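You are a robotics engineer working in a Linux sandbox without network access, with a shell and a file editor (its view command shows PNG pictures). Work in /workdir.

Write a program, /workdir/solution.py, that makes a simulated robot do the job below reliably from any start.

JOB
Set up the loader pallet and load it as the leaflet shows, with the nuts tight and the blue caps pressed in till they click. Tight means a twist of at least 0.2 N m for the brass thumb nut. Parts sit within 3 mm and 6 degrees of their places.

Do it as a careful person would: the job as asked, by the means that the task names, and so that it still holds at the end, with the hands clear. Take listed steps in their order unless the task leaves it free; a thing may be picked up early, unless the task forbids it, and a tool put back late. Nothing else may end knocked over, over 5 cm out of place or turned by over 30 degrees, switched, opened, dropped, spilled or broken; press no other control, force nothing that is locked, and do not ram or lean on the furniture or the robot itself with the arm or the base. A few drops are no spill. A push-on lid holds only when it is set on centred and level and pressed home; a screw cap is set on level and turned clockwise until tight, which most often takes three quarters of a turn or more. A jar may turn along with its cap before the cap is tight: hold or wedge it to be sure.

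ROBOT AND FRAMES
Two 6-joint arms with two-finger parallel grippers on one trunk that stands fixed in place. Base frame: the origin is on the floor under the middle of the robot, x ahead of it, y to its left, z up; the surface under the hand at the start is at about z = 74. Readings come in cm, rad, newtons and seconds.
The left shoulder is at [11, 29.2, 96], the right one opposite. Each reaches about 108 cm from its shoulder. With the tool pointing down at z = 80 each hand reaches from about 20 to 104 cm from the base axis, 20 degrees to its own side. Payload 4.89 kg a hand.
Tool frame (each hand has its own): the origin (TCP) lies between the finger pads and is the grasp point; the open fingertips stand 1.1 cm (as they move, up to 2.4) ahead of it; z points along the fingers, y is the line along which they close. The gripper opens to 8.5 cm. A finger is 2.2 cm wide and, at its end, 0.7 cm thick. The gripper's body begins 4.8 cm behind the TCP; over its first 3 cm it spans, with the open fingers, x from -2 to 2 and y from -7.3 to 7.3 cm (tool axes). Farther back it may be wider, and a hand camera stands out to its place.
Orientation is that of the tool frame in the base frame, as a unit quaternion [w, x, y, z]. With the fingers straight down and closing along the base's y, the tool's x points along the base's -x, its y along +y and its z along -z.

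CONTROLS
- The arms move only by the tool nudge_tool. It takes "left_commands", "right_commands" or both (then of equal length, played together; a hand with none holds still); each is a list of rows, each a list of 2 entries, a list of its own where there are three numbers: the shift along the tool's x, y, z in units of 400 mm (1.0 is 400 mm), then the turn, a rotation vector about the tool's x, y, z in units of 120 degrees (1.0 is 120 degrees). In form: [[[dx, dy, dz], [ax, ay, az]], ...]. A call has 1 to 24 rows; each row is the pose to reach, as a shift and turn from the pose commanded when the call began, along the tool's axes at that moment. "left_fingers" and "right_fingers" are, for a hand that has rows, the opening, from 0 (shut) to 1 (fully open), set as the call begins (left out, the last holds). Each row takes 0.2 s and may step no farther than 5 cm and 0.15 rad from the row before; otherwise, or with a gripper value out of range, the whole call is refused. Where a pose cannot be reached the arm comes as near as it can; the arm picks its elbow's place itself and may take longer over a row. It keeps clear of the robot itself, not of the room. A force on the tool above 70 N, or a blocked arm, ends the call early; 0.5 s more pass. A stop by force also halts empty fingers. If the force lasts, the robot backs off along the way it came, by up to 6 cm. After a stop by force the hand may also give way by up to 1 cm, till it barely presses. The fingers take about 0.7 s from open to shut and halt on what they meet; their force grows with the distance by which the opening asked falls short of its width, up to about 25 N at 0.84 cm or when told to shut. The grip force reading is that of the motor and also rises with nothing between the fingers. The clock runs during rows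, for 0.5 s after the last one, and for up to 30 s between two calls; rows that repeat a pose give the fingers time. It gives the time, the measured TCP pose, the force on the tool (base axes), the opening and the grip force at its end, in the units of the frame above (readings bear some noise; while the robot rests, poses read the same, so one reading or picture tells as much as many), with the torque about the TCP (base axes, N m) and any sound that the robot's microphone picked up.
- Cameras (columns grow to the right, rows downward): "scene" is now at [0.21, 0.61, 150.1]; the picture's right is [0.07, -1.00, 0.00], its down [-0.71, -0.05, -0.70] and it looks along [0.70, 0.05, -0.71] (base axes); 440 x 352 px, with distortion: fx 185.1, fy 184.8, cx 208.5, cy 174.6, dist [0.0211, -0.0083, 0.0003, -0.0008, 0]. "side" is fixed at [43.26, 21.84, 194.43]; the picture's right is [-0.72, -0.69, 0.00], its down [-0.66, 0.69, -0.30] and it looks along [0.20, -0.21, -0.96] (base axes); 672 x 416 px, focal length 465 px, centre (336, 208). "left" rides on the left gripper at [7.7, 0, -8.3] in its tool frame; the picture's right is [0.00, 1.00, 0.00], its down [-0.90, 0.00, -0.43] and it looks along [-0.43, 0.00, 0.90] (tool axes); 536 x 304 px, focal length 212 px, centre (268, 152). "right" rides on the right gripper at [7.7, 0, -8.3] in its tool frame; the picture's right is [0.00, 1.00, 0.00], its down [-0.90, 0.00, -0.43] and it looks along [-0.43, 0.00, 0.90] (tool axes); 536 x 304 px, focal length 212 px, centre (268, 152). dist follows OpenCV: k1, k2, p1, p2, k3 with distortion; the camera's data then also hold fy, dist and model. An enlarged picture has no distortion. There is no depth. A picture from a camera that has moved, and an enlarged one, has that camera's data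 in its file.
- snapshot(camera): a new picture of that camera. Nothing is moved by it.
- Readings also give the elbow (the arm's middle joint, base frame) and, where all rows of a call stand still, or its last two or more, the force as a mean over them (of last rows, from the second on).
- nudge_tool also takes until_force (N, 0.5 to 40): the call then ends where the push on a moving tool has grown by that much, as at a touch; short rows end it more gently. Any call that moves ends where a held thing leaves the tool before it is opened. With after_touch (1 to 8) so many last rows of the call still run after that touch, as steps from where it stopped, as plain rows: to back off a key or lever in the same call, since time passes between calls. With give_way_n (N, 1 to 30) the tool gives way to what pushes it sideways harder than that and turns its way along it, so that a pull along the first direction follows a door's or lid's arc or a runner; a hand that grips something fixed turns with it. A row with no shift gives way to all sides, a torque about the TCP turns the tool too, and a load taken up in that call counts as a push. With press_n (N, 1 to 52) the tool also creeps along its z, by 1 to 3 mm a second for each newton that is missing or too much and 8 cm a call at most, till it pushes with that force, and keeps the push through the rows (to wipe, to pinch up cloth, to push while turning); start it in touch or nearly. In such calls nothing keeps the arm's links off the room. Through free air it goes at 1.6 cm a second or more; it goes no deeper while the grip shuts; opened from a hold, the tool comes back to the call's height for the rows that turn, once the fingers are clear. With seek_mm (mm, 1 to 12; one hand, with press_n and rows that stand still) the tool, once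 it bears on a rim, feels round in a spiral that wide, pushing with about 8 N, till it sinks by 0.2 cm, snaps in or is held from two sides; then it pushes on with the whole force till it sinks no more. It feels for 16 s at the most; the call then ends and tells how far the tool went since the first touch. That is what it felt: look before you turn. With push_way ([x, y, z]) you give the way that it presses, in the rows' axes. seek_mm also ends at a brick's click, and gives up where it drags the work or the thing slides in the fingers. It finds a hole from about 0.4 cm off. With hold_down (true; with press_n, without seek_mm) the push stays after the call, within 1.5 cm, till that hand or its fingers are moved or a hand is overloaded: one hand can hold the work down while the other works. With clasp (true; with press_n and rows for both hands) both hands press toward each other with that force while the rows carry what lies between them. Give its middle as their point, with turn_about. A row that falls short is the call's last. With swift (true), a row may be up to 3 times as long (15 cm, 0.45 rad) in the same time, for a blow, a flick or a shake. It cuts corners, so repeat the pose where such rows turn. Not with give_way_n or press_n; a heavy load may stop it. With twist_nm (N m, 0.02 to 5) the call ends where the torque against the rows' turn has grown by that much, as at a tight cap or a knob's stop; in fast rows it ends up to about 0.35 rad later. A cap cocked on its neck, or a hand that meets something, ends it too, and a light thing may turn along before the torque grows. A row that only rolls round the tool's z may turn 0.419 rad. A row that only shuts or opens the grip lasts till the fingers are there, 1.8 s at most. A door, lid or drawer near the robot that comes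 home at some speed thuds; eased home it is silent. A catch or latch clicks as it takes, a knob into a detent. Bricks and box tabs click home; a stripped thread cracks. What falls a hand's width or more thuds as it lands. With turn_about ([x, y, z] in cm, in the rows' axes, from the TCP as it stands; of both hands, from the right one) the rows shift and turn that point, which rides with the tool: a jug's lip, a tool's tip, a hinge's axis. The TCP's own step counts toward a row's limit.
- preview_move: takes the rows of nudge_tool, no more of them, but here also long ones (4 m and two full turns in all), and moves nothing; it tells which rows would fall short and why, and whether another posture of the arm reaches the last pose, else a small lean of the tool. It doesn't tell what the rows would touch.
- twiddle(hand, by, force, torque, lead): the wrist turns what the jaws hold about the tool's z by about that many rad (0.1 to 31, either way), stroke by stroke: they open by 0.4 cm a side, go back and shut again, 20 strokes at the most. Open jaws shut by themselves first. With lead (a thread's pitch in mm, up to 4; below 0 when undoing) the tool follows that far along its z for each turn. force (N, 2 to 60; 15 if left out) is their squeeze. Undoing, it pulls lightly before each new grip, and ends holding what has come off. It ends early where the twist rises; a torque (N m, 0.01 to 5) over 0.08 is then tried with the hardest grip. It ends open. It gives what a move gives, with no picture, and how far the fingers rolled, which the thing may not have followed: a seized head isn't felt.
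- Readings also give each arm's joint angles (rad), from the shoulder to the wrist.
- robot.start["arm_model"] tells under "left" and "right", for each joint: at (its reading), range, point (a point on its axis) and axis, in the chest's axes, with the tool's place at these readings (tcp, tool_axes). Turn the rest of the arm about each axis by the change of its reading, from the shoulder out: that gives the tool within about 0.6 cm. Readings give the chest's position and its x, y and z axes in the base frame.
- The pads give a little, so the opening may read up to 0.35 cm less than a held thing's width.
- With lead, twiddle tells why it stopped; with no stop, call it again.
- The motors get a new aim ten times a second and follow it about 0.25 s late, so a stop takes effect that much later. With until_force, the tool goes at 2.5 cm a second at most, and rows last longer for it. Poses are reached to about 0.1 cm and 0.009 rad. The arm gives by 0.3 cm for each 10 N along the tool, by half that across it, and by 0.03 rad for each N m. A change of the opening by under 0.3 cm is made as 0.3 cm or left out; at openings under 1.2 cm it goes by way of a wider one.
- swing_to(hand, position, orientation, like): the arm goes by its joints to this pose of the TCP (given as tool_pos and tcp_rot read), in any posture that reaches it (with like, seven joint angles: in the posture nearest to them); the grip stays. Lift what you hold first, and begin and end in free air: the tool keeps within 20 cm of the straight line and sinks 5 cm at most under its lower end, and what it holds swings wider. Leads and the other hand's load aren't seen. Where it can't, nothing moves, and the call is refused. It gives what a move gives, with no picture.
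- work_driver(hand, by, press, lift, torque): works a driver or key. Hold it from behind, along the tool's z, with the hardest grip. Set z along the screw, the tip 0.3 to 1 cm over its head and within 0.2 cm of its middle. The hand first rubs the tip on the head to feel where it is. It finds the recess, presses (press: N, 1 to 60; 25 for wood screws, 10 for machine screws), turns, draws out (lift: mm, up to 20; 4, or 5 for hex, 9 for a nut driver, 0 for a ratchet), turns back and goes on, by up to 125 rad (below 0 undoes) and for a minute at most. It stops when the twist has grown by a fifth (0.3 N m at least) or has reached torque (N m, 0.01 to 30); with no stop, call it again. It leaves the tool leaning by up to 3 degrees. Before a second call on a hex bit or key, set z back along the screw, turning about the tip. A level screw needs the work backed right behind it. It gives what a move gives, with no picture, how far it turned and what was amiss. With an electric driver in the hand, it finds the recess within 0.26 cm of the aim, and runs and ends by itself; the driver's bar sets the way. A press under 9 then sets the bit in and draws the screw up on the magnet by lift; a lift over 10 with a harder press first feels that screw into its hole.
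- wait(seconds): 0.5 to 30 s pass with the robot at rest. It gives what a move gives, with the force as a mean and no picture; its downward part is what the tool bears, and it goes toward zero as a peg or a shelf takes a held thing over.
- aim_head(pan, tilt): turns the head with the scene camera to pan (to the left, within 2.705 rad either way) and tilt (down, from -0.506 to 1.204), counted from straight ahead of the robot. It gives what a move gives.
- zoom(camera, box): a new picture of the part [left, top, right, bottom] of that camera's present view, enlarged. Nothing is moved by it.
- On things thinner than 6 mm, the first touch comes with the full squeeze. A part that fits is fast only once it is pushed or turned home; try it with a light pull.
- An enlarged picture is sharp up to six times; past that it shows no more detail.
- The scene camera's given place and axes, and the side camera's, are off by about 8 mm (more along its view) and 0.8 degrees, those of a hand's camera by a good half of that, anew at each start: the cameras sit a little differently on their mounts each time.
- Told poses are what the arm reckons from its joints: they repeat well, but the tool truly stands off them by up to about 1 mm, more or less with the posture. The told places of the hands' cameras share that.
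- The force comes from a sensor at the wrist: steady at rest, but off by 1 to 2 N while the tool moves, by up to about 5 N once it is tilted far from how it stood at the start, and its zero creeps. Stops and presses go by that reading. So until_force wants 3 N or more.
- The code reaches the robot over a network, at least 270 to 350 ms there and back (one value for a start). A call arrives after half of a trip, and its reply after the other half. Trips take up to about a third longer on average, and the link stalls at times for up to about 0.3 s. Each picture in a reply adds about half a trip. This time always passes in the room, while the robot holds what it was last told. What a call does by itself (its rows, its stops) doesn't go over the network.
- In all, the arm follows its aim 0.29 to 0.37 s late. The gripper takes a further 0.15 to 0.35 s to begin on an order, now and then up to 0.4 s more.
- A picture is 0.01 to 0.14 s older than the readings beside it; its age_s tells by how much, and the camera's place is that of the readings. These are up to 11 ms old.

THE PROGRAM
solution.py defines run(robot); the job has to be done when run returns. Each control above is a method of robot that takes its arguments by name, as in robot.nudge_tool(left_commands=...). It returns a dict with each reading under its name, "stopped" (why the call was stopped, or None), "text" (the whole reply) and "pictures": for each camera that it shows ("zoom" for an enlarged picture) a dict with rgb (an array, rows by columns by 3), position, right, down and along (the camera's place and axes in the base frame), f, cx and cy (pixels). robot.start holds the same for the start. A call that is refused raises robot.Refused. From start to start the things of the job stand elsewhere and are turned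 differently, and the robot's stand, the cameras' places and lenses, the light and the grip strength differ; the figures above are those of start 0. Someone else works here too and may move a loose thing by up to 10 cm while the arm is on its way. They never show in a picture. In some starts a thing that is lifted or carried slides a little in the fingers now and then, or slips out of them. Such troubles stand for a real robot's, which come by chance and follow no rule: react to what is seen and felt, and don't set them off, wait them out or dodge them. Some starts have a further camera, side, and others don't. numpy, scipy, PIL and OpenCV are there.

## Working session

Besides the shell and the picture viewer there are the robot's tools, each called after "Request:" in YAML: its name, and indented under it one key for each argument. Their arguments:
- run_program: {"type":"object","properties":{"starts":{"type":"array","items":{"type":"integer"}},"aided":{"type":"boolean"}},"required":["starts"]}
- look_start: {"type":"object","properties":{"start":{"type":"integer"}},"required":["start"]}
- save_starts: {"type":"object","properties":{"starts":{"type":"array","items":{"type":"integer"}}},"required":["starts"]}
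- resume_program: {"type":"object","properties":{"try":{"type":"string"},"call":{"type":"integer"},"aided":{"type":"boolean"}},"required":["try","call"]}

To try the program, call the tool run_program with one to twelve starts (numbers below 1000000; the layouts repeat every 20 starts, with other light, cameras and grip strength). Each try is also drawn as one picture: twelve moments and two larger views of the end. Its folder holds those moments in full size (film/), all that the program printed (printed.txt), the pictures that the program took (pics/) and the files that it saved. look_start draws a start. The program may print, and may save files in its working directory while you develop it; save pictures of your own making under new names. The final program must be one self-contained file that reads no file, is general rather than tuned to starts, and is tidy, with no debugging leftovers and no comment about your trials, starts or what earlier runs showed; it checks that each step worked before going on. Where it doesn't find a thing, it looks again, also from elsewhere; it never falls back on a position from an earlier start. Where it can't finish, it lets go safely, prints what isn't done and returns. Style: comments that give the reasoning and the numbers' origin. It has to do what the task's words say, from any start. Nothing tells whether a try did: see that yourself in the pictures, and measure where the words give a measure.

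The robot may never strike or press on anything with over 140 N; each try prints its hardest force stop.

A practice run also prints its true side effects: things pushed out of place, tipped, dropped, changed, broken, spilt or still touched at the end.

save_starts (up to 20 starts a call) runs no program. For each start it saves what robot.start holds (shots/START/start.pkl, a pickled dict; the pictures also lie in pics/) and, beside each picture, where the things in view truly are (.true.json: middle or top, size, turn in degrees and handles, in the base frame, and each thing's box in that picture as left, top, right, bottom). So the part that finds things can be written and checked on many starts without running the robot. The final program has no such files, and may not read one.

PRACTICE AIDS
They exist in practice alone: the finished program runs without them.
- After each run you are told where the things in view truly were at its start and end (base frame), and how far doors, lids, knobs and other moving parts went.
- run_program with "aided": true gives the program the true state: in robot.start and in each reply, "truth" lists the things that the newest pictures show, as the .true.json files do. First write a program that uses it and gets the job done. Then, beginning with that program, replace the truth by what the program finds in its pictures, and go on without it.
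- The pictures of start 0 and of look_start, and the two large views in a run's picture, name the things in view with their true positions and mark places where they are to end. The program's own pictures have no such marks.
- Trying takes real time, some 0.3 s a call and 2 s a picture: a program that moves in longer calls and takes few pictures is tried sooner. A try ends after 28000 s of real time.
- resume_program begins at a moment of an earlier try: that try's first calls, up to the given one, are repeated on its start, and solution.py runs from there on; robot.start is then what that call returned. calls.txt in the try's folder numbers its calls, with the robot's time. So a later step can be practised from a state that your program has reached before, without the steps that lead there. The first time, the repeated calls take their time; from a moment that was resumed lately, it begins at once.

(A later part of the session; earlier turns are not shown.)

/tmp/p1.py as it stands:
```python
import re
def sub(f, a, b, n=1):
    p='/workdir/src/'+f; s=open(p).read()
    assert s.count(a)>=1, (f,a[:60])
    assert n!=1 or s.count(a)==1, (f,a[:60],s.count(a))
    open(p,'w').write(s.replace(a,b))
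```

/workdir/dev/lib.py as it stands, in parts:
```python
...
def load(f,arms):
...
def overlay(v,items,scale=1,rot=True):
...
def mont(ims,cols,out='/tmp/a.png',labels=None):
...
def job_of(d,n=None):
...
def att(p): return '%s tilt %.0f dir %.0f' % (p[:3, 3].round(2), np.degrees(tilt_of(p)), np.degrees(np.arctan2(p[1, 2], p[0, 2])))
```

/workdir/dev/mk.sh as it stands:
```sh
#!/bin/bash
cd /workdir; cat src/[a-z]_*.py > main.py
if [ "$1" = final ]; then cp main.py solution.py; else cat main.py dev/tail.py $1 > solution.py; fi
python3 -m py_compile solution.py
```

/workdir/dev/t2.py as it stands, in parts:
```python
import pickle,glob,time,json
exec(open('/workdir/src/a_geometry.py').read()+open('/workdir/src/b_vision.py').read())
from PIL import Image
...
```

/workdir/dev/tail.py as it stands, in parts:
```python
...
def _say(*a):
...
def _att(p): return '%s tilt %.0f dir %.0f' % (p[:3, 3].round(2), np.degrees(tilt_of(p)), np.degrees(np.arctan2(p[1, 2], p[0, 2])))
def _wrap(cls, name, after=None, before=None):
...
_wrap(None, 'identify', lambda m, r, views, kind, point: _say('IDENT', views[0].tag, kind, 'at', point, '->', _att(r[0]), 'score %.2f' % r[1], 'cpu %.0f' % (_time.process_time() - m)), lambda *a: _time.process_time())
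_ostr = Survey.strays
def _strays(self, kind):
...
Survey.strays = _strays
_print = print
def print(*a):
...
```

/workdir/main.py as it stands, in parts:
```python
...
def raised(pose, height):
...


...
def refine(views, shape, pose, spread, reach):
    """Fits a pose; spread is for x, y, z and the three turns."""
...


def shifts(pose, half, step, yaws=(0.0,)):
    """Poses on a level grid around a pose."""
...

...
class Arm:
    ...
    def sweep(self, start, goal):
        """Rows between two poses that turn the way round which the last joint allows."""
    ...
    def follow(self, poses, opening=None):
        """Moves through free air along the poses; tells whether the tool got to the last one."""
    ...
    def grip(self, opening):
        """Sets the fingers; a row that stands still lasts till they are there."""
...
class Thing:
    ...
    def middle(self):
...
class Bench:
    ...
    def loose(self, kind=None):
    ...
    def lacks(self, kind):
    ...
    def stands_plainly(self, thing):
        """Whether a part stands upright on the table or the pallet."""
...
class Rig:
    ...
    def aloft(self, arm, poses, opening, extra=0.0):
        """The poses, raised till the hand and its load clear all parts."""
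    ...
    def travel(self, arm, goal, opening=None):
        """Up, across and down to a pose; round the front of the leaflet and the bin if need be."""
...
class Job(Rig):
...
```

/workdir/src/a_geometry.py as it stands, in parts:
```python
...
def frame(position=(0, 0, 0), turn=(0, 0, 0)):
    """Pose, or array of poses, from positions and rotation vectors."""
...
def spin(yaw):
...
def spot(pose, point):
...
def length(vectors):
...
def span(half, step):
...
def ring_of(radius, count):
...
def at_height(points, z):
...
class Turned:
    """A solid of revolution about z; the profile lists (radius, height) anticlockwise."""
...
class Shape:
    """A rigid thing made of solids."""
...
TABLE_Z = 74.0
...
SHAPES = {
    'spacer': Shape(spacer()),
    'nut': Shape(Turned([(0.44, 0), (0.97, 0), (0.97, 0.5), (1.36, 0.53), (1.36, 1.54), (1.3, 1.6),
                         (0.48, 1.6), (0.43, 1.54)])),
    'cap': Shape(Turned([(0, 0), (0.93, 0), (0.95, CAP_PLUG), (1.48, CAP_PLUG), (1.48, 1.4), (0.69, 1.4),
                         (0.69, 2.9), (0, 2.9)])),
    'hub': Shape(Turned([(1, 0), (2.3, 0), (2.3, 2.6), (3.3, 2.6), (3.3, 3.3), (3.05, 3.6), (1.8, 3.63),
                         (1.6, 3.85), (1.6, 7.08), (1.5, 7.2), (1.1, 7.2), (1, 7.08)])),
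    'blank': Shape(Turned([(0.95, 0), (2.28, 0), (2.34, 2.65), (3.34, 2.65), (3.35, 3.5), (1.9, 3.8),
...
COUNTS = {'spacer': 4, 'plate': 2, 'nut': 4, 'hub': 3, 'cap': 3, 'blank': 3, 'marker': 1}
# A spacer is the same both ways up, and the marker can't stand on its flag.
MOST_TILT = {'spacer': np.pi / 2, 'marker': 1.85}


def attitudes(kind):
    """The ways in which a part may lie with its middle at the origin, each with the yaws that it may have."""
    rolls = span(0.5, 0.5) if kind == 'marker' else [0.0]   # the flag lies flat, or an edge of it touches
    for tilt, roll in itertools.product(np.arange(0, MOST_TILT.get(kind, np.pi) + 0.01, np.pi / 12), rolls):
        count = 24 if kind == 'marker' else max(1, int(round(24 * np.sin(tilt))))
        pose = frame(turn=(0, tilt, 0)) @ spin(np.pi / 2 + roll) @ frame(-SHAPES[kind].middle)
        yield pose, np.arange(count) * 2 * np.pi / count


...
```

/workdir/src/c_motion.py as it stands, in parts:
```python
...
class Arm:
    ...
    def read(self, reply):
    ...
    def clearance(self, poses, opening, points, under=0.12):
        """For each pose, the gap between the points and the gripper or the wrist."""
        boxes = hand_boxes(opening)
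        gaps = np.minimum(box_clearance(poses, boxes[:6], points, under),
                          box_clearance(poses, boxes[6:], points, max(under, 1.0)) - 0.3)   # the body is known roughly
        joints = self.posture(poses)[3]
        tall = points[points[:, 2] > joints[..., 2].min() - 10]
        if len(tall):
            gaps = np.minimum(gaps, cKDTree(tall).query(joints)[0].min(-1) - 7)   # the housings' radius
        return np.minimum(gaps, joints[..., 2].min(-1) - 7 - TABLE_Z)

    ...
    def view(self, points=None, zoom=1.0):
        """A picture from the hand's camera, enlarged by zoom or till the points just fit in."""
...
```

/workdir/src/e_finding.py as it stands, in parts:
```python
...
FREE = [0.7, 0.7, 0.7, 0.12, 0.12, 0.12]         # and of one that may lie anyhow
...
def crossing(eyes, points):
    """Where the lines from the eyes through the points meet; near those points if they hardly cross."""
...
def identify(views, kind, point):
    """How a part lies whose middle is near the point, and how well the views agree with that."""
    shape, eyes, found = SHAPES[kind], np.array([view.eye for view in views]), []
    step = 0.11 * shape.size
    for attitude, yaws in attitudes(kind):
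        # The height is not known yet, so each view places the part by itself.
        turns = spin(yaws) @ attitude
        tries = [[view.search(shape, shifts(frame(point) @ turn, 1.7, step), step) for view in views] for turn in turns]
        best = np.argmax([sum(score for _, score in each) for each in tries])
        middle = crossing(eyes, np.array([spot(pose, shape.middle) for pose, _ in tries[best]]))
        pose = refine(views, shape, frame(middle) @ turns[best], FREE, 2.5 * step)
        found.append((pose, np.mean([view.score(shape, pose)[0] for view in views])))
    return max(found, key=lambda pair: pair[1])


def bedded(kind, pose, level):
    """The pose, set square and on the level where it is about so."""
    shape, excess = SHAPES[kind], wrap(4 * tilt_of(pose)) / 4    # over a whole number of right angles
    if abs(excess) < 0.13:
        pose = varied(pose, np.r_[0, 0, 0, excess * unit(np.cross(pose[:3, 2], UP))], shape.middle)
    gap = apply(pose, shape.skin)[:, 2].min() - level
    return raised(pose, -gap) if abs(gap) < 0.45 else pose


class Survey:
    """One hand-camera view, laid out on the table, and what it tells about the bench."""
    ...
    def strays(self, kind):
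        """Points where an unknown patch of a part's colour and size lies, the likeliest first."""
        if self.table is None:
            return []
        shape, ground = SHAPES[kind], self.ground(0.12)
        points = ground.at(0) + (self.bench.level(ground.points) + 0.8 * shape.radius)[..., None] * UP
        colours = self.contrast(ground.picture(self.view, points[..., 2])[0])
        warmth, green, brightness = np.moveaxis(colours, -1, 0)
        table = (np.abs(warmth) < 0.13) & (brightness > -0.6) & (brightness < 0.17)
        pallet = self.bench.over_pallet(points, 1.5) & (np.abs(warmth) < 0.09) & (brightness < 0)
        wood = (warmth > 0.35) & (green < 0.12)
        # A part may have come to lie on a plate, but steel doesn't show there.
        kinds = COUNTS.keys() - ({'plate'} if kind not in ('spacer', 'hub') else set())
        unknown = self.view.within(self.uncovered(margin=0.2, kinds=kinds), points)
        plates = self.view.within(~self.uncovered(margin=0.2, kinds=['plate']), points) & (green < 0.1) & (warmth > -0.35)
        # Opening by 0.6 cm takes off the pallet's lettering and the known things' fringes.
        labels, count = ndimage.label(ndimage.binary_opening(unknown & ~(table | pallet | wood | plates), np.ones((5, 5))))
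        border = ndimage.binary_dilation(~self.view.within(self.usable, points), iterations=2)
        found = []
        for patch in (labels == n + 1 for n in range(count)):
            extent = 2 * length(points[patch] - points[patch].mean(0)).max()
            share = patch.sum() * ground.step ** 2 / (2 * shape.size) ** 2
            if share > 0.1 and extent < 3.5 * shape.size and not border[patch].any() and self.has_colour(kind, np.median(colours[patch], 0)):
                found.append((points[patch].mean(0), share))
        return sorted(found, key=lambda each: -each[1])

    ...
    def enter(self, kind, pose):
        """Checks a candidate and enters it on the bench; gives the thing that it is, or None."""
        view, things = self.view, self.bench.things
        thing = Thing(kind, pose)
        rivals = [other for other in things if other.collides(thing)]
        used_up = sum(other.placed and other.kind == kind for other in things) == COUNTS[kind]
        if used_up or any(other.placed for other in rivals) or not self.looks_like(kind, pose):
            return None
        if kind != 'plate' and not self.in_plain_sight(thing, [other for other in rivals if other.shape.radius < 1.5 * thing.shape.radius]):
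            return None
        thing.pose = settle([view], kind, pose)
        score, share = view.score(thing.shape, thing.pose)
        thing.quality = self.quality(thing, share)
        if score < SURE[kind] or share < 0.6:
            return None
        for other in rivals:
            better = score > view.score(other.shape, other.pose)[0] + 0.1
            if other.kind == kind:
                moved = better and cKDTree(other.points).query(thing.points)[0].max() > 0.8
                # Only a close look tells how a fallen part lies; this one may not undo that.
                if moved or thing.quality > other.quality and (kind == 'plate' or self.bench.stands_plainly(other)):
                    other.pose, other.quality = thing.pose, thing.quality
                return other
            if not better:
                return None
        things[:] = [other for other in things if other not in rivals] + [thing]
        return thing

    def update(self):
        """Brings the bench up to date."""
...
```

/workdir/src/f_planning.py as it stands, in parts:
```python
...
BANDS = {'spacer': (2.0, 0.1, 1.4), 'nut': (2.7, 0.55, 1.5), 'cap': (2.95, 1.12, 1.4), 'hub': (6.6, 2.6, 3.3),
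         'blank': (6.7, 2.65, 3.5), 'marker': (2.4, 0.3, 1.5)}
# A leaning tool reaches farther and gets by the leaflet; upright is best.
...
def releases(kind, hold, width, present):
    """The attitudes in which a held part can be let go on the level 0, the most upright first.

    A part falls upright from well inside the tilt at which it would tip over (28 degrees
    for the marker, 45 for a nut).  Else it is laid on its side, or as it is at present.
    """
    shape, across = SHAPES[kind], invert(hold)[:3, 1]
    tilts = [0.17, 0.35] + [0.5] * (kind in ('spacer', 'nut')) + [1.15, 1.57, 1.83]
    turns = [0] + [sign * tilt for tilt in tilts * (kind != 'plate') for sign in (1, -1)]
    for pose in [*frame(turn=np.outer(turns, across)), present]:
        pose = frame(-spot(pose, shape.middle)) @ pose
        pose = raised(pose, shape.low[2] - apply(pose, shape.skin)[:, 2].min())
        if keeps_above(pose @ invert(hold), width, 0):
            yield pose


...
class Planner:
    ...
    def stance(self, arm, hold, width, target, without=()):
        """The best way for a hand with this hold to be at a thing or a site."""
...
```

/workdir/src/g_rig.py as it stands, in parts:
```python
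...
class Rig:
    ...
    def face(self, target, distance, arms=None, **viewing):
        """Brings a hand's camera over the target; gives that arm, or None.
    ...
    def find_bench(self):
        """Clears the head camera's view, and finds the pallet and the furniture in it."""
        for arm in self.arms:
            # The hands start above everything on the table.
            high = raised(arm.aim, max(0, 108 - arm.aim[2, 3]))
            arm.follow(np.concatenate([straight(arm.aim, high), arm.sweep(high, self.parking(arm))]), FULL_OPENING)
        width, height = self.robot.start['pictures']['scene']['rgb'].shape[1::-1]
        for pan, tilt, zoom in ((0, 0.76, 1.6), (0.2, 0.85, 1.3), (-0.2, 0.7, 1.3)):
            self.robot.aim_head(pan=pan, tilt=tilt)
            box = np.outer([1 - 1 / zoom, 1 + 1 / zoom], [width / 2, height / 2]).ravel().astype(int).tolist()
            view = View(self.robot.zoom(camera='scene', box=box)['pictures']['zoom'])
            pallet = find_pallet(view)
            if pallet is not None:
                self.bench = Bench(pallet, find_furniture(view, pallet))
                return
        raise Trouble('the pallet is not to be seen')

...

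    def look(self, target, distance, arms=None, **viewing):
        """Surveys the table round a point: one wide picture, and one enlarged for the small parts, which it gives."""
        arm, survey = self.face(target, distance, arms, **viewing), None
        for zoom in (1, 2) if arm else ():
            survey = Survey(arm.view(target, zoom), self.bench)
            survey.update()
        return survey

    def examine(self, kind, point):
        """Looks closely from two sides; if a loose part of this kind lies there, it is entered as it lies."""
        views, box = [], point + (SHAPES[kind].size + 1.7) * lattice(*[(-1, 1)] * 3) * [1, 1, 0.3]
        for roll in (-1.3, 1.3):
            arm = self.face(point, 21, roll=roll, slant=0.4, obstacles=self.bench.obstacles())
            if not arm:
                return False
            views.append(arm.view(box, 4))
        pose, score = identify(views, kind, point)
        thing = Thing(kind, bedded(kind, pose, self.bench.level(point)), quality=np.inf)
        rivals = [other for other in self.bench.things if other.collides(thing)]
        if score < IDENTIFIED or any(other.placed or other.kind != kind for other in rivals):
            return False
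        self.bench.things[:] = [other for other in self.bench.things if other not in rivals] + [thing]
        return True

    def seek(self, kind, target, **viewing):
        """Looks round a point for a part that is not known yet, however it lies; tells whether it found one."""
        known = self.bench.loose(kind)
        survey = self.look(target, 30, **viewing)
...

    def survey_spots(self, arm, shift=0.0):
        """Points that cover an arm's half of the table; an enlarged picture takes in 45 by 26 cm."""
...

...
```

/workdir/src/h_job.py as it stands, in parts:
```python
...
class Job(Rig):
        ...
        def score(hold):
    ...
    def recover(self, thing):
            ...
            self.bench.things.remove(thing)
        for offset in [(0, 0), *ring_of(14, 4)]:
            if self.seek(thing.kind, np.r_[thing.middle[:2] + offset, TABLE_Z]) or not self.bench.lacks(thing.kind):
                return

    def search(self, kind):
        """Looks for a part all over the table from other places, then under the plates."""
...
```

View /tmp/a.png

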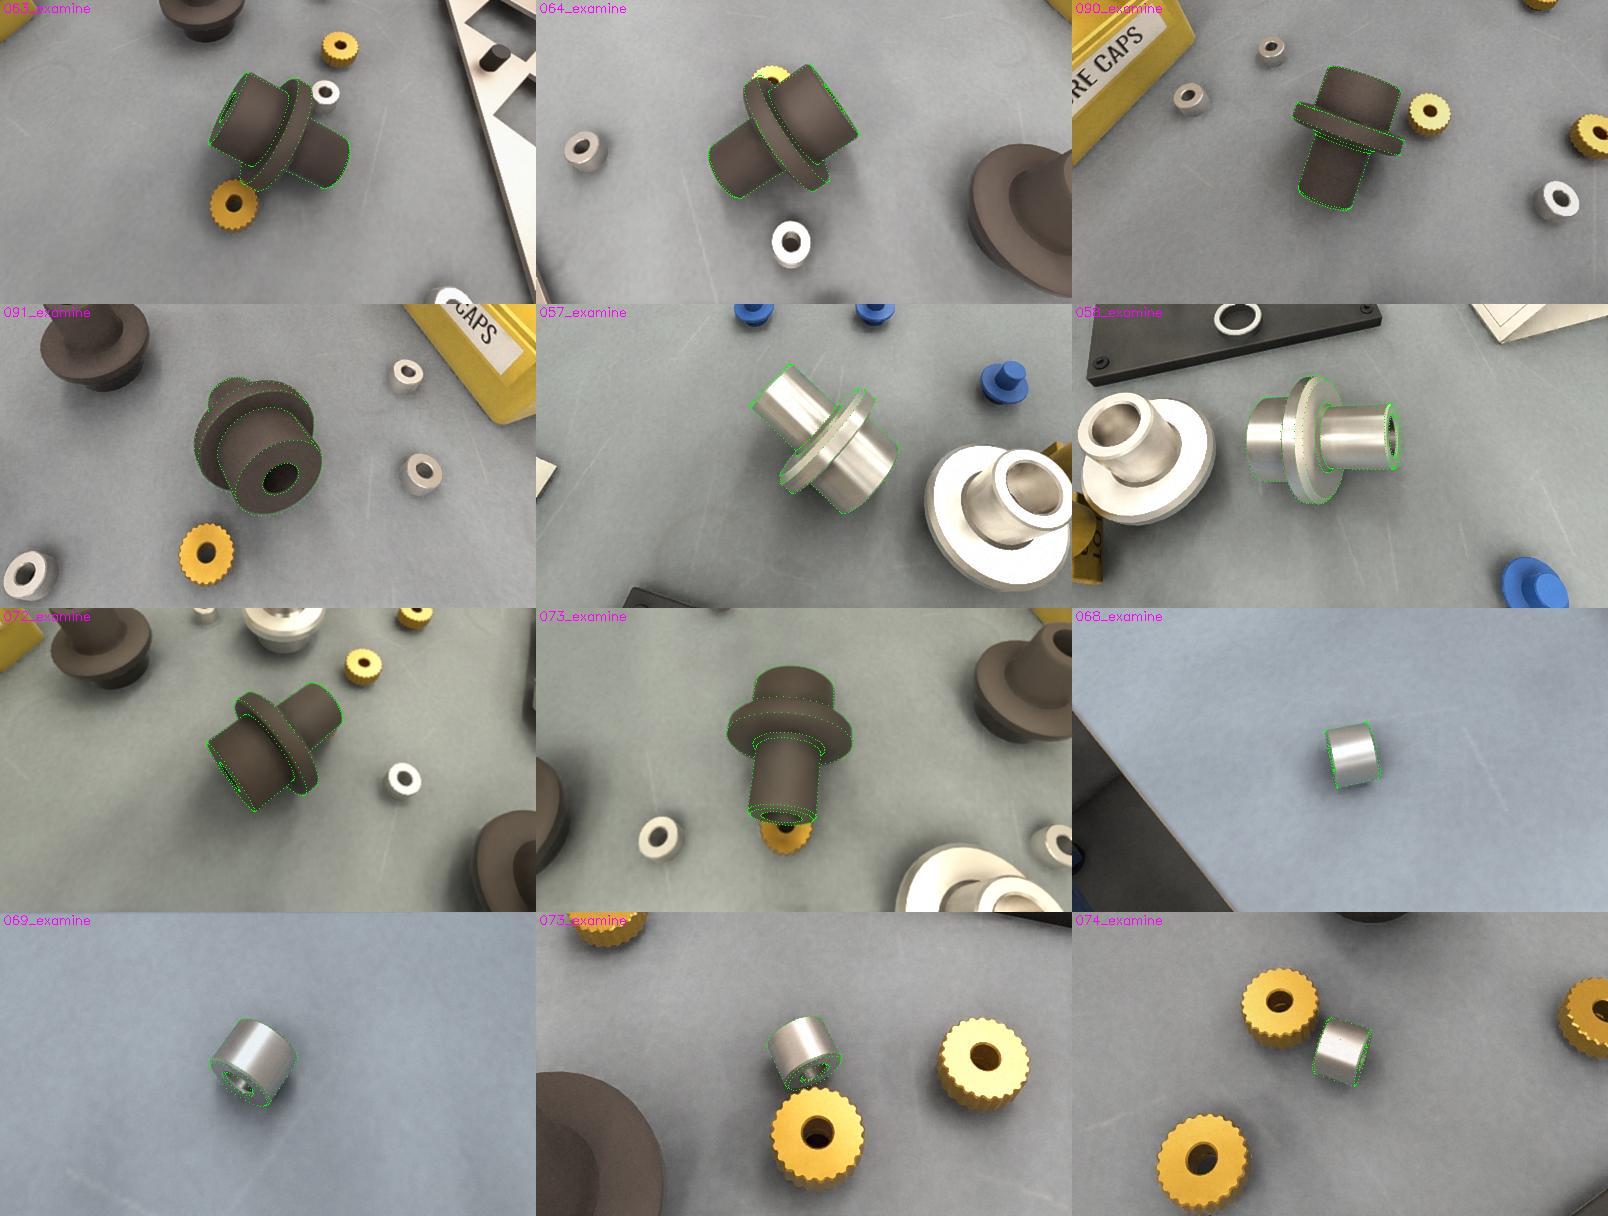

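```bash
cd /workdir; cat > /tmp/e.py <<'E'
exec(open('/tmp/p1.py').read())
sub('a_geometry.py','''    'hub': Shape(Turned([(1, 0), (2.3, 0), (2.3, 2.6), (3.3, 2.6), (3.3, 3.3), (3.05, 3.6), (1.8, 3.63),
                         (1.6, 3.85), (1.6, 7.08), (1.5, 7.2), (1.1, 7.2), (1, 7.08)])),''','''    'hub': Shape(Turned([(0, 0), (2.3, 0), (2.3, 2.6), (3.3, 2.6), (3.3, 3.3), (3.05, 3.6), (1.8, 3.63),
                         (1.6, 3.85), (1.6, 7.08), (1.5, 7.2), (1.1, 7.2), (1, 7.08), (1, 0.2), (0, 0.2)])),''')
sub('a_geometry.py','''# A spacer is the same both ways up, and the marker can't stand on its flag.
MOST_TILT = {'spacer': np.pi / 2, 'marker': 1.85}
''','''MOST_TILT = {'spacer': np.pi / 2}    # it is the same both ways up
''')
sub('a_geometry.py','''    rolls = span(0.5, 0.5) if kind == 'marker' else [0.0]   # the flag lies flat, or an edge of it touches
    for tilt, roll in itertools.product(np.arange(0, MOST_TILT.get(kind, np.pi) + 0.01, np.pi / 12), rolls):
        count = 24 if kind == 'marker' else max(1, int(round(24 * np.sin(tilt))))
        pose = frame(turn=(0, tilt, 0)) @ spin(np.pi / 2 + roll) @ frame(-SHAPES[kind].middle)''','''    rolls = np.arange(6 if kind == 'marker' else 1) * np.pi / 6    # the others are round
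    for tilt, roll in itertools.product(np.arange(0, MOST_TILT.get(kind, np.pi) + 0.01, np.pi / 12), rolls):
        count = max(1, int(round(24 * np.sin(tilt))))
        pose = frame(turn=(0, tilt, 0)) @ spin(roll) @ frame(-SHAPES[kind].middle)''')
s=open('/workdir/src/e_finding.py').read()
a=s.index("    shape, eyes, found = SHAPES[kind], np.array([view.eye"); b=s.index("def bedded(")
s=s[:a]+'''    shape, eyes, guesses = SHAPES[kind], np.array([view.eye for view in views]), []
    step = 0.11 * shape.size
    for attitude, yaws in attitudes(kind):
        turns = []
        for turn in spin(yaws) @ attitude:
            # The height is not known yet, so each view places the part by itself.
            poses, scores = zip(*(view.search(shape, shifts(frame(point) @ turn, 1.7, step), step) for view in views))
            turns.append((sum(scores), frame(crossing(eyes, spot(np.array(poses), shape.middle))) @ turn))
        guesses.append(max(turns, key=lambda guess: guess[0]))
    fits = [refine(views, shape, pose, FREE, 2.5 * step) for _, pose in sorted(guesses, key=lambda guess: -guess[0])[:13]]
    scores = [np.mean([view.score(shape, pose)[0] for view in views]) for pose in fits]
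    return fits[np.argmax(scores)], max(scores)


'''+s[b:]
open('/workdir/src/e_finding.py','w').write(s)
sub('e_finding.py','''                # Only a close look tells how a fallen part lies; this one may not undo that.
                if moved or thing.quality > other.quality and (kind == 'plate' or self.bench.stands_plainly(other)):
                    other.pose, other.quality = thing.pose, thing.quality
                return other''','''                # Only a close look tells how a fallen part lies; this one may not undo that.
                if (moved or thing.quality > other.quality) and (kind == 'plate' or self.bench.stands_plainly(other)):
                    other.pose, other.quality = thing.pose, thing.quality
                return other''')
sub('e_finding.py','''        wood = (warmth > 0.35) & (green < 0.12)
        cells''','''        wood = (warmth > 0.35) & (ndimage.maximum_filter(green, 3) < 0.12)    # the fringe of a yellow part is brown
        cells''')
sub('f_planning.py',"'marker': (2.4, 0.3, 1.5)}","'marker': (2.4, 0.7, 2.3)}")
sub('c_motion.py',"        return np.minimum(gaps, joints[..., 2].min(-1) - 7 - TABLE_Z)","        return np.minimum(gaps, joints[..., 2].min(-1) - 7 - TABLE_Z - 2)    # low clutter isn't mapped")
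s=open('/workdir/src/g_rig.py').read()
a=s.index("    def look(self"); b=s.index("    def examine(")
s=s[:a]+'''    def look(self, target, distance, arms=None, **viewing):
        """Surveys the table round a point in a wide picture, and in an enlarged one for the small parts."""
        arm, surveys = self.face(target, distance, arms, **viewing), []
        for zoom in (1, 2) if arm else ():
            surveys.append(Survey(arm.view(target, zoom), self.bench))
            surveys[-1].update()
        return surveys

'''+s[b:]
a=s.index("    def seek(self"); b=s.index("    def survey_spots(")
s=s[:a]+'''    def seek(self, kind, targets, **viewing):
        """Looks round one point after another for a part that is not known yet, however it lies."""
        examined = []
        for target in targets:
            known = self.bench.loose(kind)
            surveys = self.look(target, 30, **viewing)
            new = [thing for thing in self.bench.loose(kind) if thing not in known]
            for thing in new if kind != 'plate' else ():    # from above, a part on its head looks much the same
                self.bench.things.remove(thing)
                if not self.examine(kind, thing.middle):
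                    self.bench.things.append(thing)
            if new or not self.bench.lacks(kind):
                return
            strays = sorted(sum((survey.strays(kind) for survey in surveys), []), key=lambda stray: -stray[1])
            for point, _ in strays[:4]:
                if all(length(point - other) > 2 for other in examined):
                    if self.examine(kind, point):
                        return
                    examined.append(point)

'''+s[b:]
open('/workdir/src/g_rig.py','w').write(s)
sub('h_job.py','''        for offset in [(0, 0), *ring_of(14, 4)]:
            if self.seek(thing.kind, np.r_[thing.middle[:2] + offset, TABLE_Z]) or not self.bench.lacks(thing.kind):
                return
''','''        self.seek(thing.kind, at_height(thing.middle[:2] + np.vstack([(0, 0), ring_of(14, 4)]), TABLE_Z))
''')
sub('h_job.py','''        for arm in self.arms:
            for target in self.survey_spots(arm, 9 * (-1) ** self.searches):
                if self.seek(kind, target, slant=0.1 * self.searches):
                    return
''','''        targets = [target for arm in self.arms for target in self.survey_spots(arm, 9 * (-1) ** self.searches)]
        self.seek(kind, targets, slant=0.1 * self.searches)
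''')
sub('e_finding.py','''        if self.table is None:
            return []
        shape, ground = SHAPES[kind], self.ground(0.12)''','''        if self.table is None or kind == 'plate':
            return []
        shape, ground = SHAPES[kind], self.ground(0.12)''')
E
python3 /tmp/e.py
python3 - <<'E'
s=open('/workdir/dev/tail.py').read()
a=s.index("_ostr = Survey.strays"); b=s.index("_print = print")
s=s[:a]+"_wrap(Survey, 'strays', lambda m, r, self, kind: r and _say('STRAY', self.view.tag, kind, *['%s %.2f' % (p[:2].round(1), s) for p, s in r[:6]]))\n"+s[b:]
open('/workdir/dev/tail.py','w').write(s)
E
dev/mk.sh; cd dev; cat > t27.py <<'E'
from lib import *
import re
ims=[];labs=[]
for arg in sys.argv[1:]:
    d,kind=arg.split(':'); J=job_of(d)
    for l in open(f'/workdir/runs/{d}/moves.txt'):
        m=re.search(r'IDENT (\d+)_examine (\w+) at \[(.*?)\]',l)
        if m and kind in (m[2],'all'):
            vs=[load(f'/workdir/runs/{d}/v%03d_examine.pkl'%(int(m[1])+n),J.arms) for n in (0,1)]
            t=time.time(); pose,score=identify(vs,m[2],np.array(m[3].split(),float))
            print(d,m[1],m[2],att(pose),'%.2f'%score,'%.0fs'%(time.time()-t),'| was',l.split('->')[1].strip(),flush=True)
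            for v in vs: ims.append(overlay(v,[(m[2],pose)])[30:270,110:430]); labs.append(d[-6:]+' '+v.tag[:3])
mont(ims,4,labels=labs)
E
export OMP_NUM_THREADS=1; python3 t27.py 016_start0:marker 016_start1:marker 016_start2:marker 016_start3:marker 016_start6:marker
```

```text
016_start0 047 marker [ 67.4  -38.76  75.04] tilt 83 dir 2 0.58 14s | was [ 67.4  -38.76  75.04] tilt 83 dir 2 score 0.57 cpu 9
016_start0 054 marker [ 62.02 -43.7   75.2 ] tilt 92 dir -50 0.64 16s | was [ 62.02 -43.7   75.2 ] tilt 92 dir -50 score 0.64 cpu 8
016_start1 047 marker [ 67.95 -38.39  75.08] tilt 73 dir -53 0.71 17s | was [ 67.86 -38.45  75.15] tilt 74 dir -48 score 0.48 cpu 9
016_start1 052 marker [ 67.93 -38.42  75.11] tilt 74 dir -52 0.70 16s | was [ 67.82 -38.46  75.36] tilt 81 dir -49 score 0.40 cpu 9
016_start1 082 marker [ 67.92 -38.4   75.18] tilt 75 dir -52 0.68 15s | was [ 68.07 -38.55  75.15] tilt 63 dir -57 score 0.41 cpu 10
016_start2 042 marker [ 53.59 -49.07  79.63] tilt 179 dir -12 0.81 16s | was [ 53.49 -48.07  73.54] tilt 1 dir -62 score 0.24 cpu 10
016_start2 048 marker [ 53.59 -49.08  79.68] tilt 179 dir -48 0.77 18s | was [ 54.67 -48.55  78.59] tilt 89 dir -154 score 0.32 cpu 9
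016_start3 058 marker [ 62.06 -43.88  75.16] tilt 88 dir 74 0.68 18s | was [ 62.06 -43.88  75.16] tilt 88 dir 74 score 0.68 cpu 9
016_start6 052 marker [ 69.67 -34.16  79.69] tilt 179 dir 61 0.76 19s | was [ 69.38 -34.63  77.34] tilt 76 dir 57 score 0.30 cpu 8
```

View /tmp/a.png

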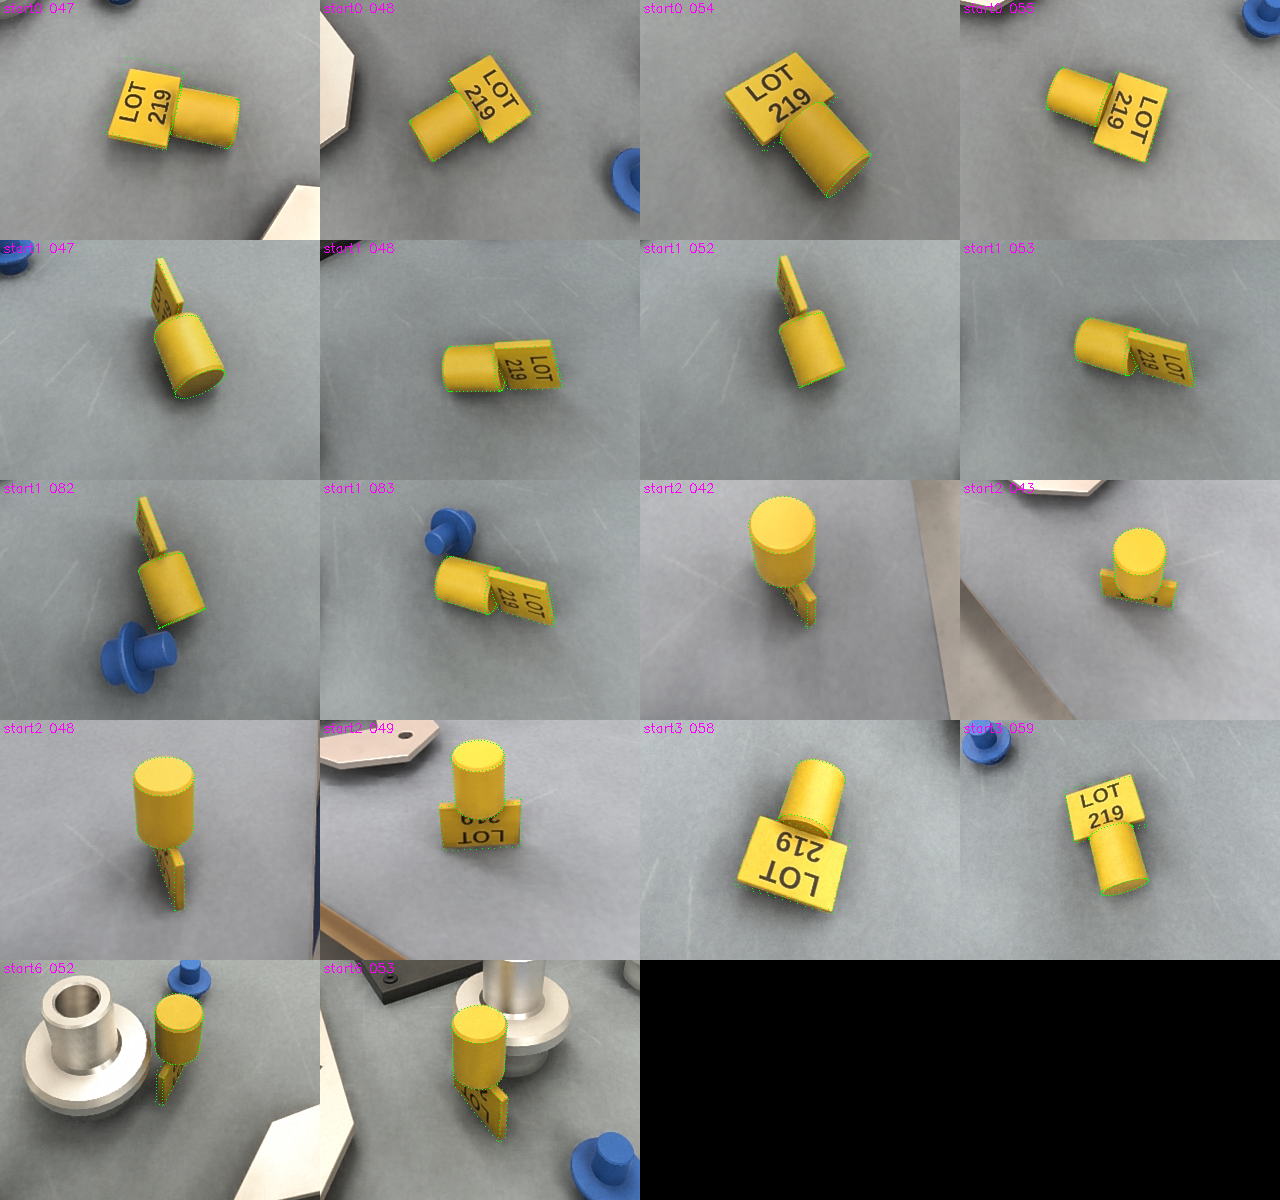

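```bash
cd /workdir; cat > /tmp/e.py <<'E'
exec(open('/tmp/p1.py').read())
sub('f_planning.py','''    A part falls upright from well inside the tilt at which it would tip over (28 degrees
    for the marker, 45 for a nut).  Else it is laid on its side, or as it is at present.
''','''    A part falls upright from well inside the tilt at which it would tip over (0.4 rad for the
    marker, 0.6 for a hub, 0.8 for a nut).  Else it is laid on its side, or as it is at present.
''')
sub('f_planning.py','''    tilts = [0.17, 0.35] + [0.5] * (kind in ('spacer', 'nut')) + [1.15, 1.57, 1.83]
    turns = [0] + [sign * tilt for tilt in tilts * (kind != 'plate') for sign in (1, -1)]
''','''    tilts = [0.17, 0.35, 0.5][:{'marker': 1, 'spacer': 3, 'nut': 3}.get(kind, 2)] + [1.15, 1.57, 1.83]
    turns = [0] + [sign * tilt for tilt in tilts for sign in (1, -1) if kind != 'plate']
''')
E
python3 /tmp/e.py
cat > dev/x_slip.py <<'E'


# ---- test only: open the fingers somewhere on the way, and see whether the job still gets done
_ohover = Job.hover
_slips = {'n': 0, 'rng': None, 'last': None}
def _hover(self, stance):
    arm = stance.arm
    if _slips['rng'] is None: _slips['rng'] = np.random.default_rng(int(abs(sum(self.robot.start['left_tool_pos'])) * 100) + SEED)
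    rng = _slips['rng']
    if arm.held and isinstance(stance.target, Site) and _slips['n'] < 5 and rng.random() < CHANCE.get(arm.held.kind, 0.2):
        _slips['n'] += 1
        goal = self.aloft(arm, raised(stance.tool, stance.target.depth + 3.5), arm.opening)
        rows = self.aloft(arm, arm.sweep(self.aloft(arm, arm.aim, arm.opening), goal), arm.opening)
        k = int(rng.integers(len(rows)))
        self.travel(arm, rows[max(k - 2, 0)])
        _say('DROP', arm.held.kind, _att(Thing(arm.held.kind, rows[k] @ arm.hold).pose), 'row', k, 'of', len(rows))
        arm.follow(np.concatenate([rows[max(k - 2, 0):k + 3], rows[k + 2:k + 3] if k + 2 < len(rows) else rows[-1:]]), arm.opening + 1.0)
        arm.grip(arm.opening + 1); arm.grip(0)
    return _ohover(self, stance)
Job.hover = _hover
SEED = 0
CHANCE = {'plate': 0.3, 'marker': 0.5, 'spacer': 0.15}
E
dev/mk.sh dev/x_slip.py; mkdir -p dev/snap; cp -r src dev/snap/017
```

```text
(no output)
```

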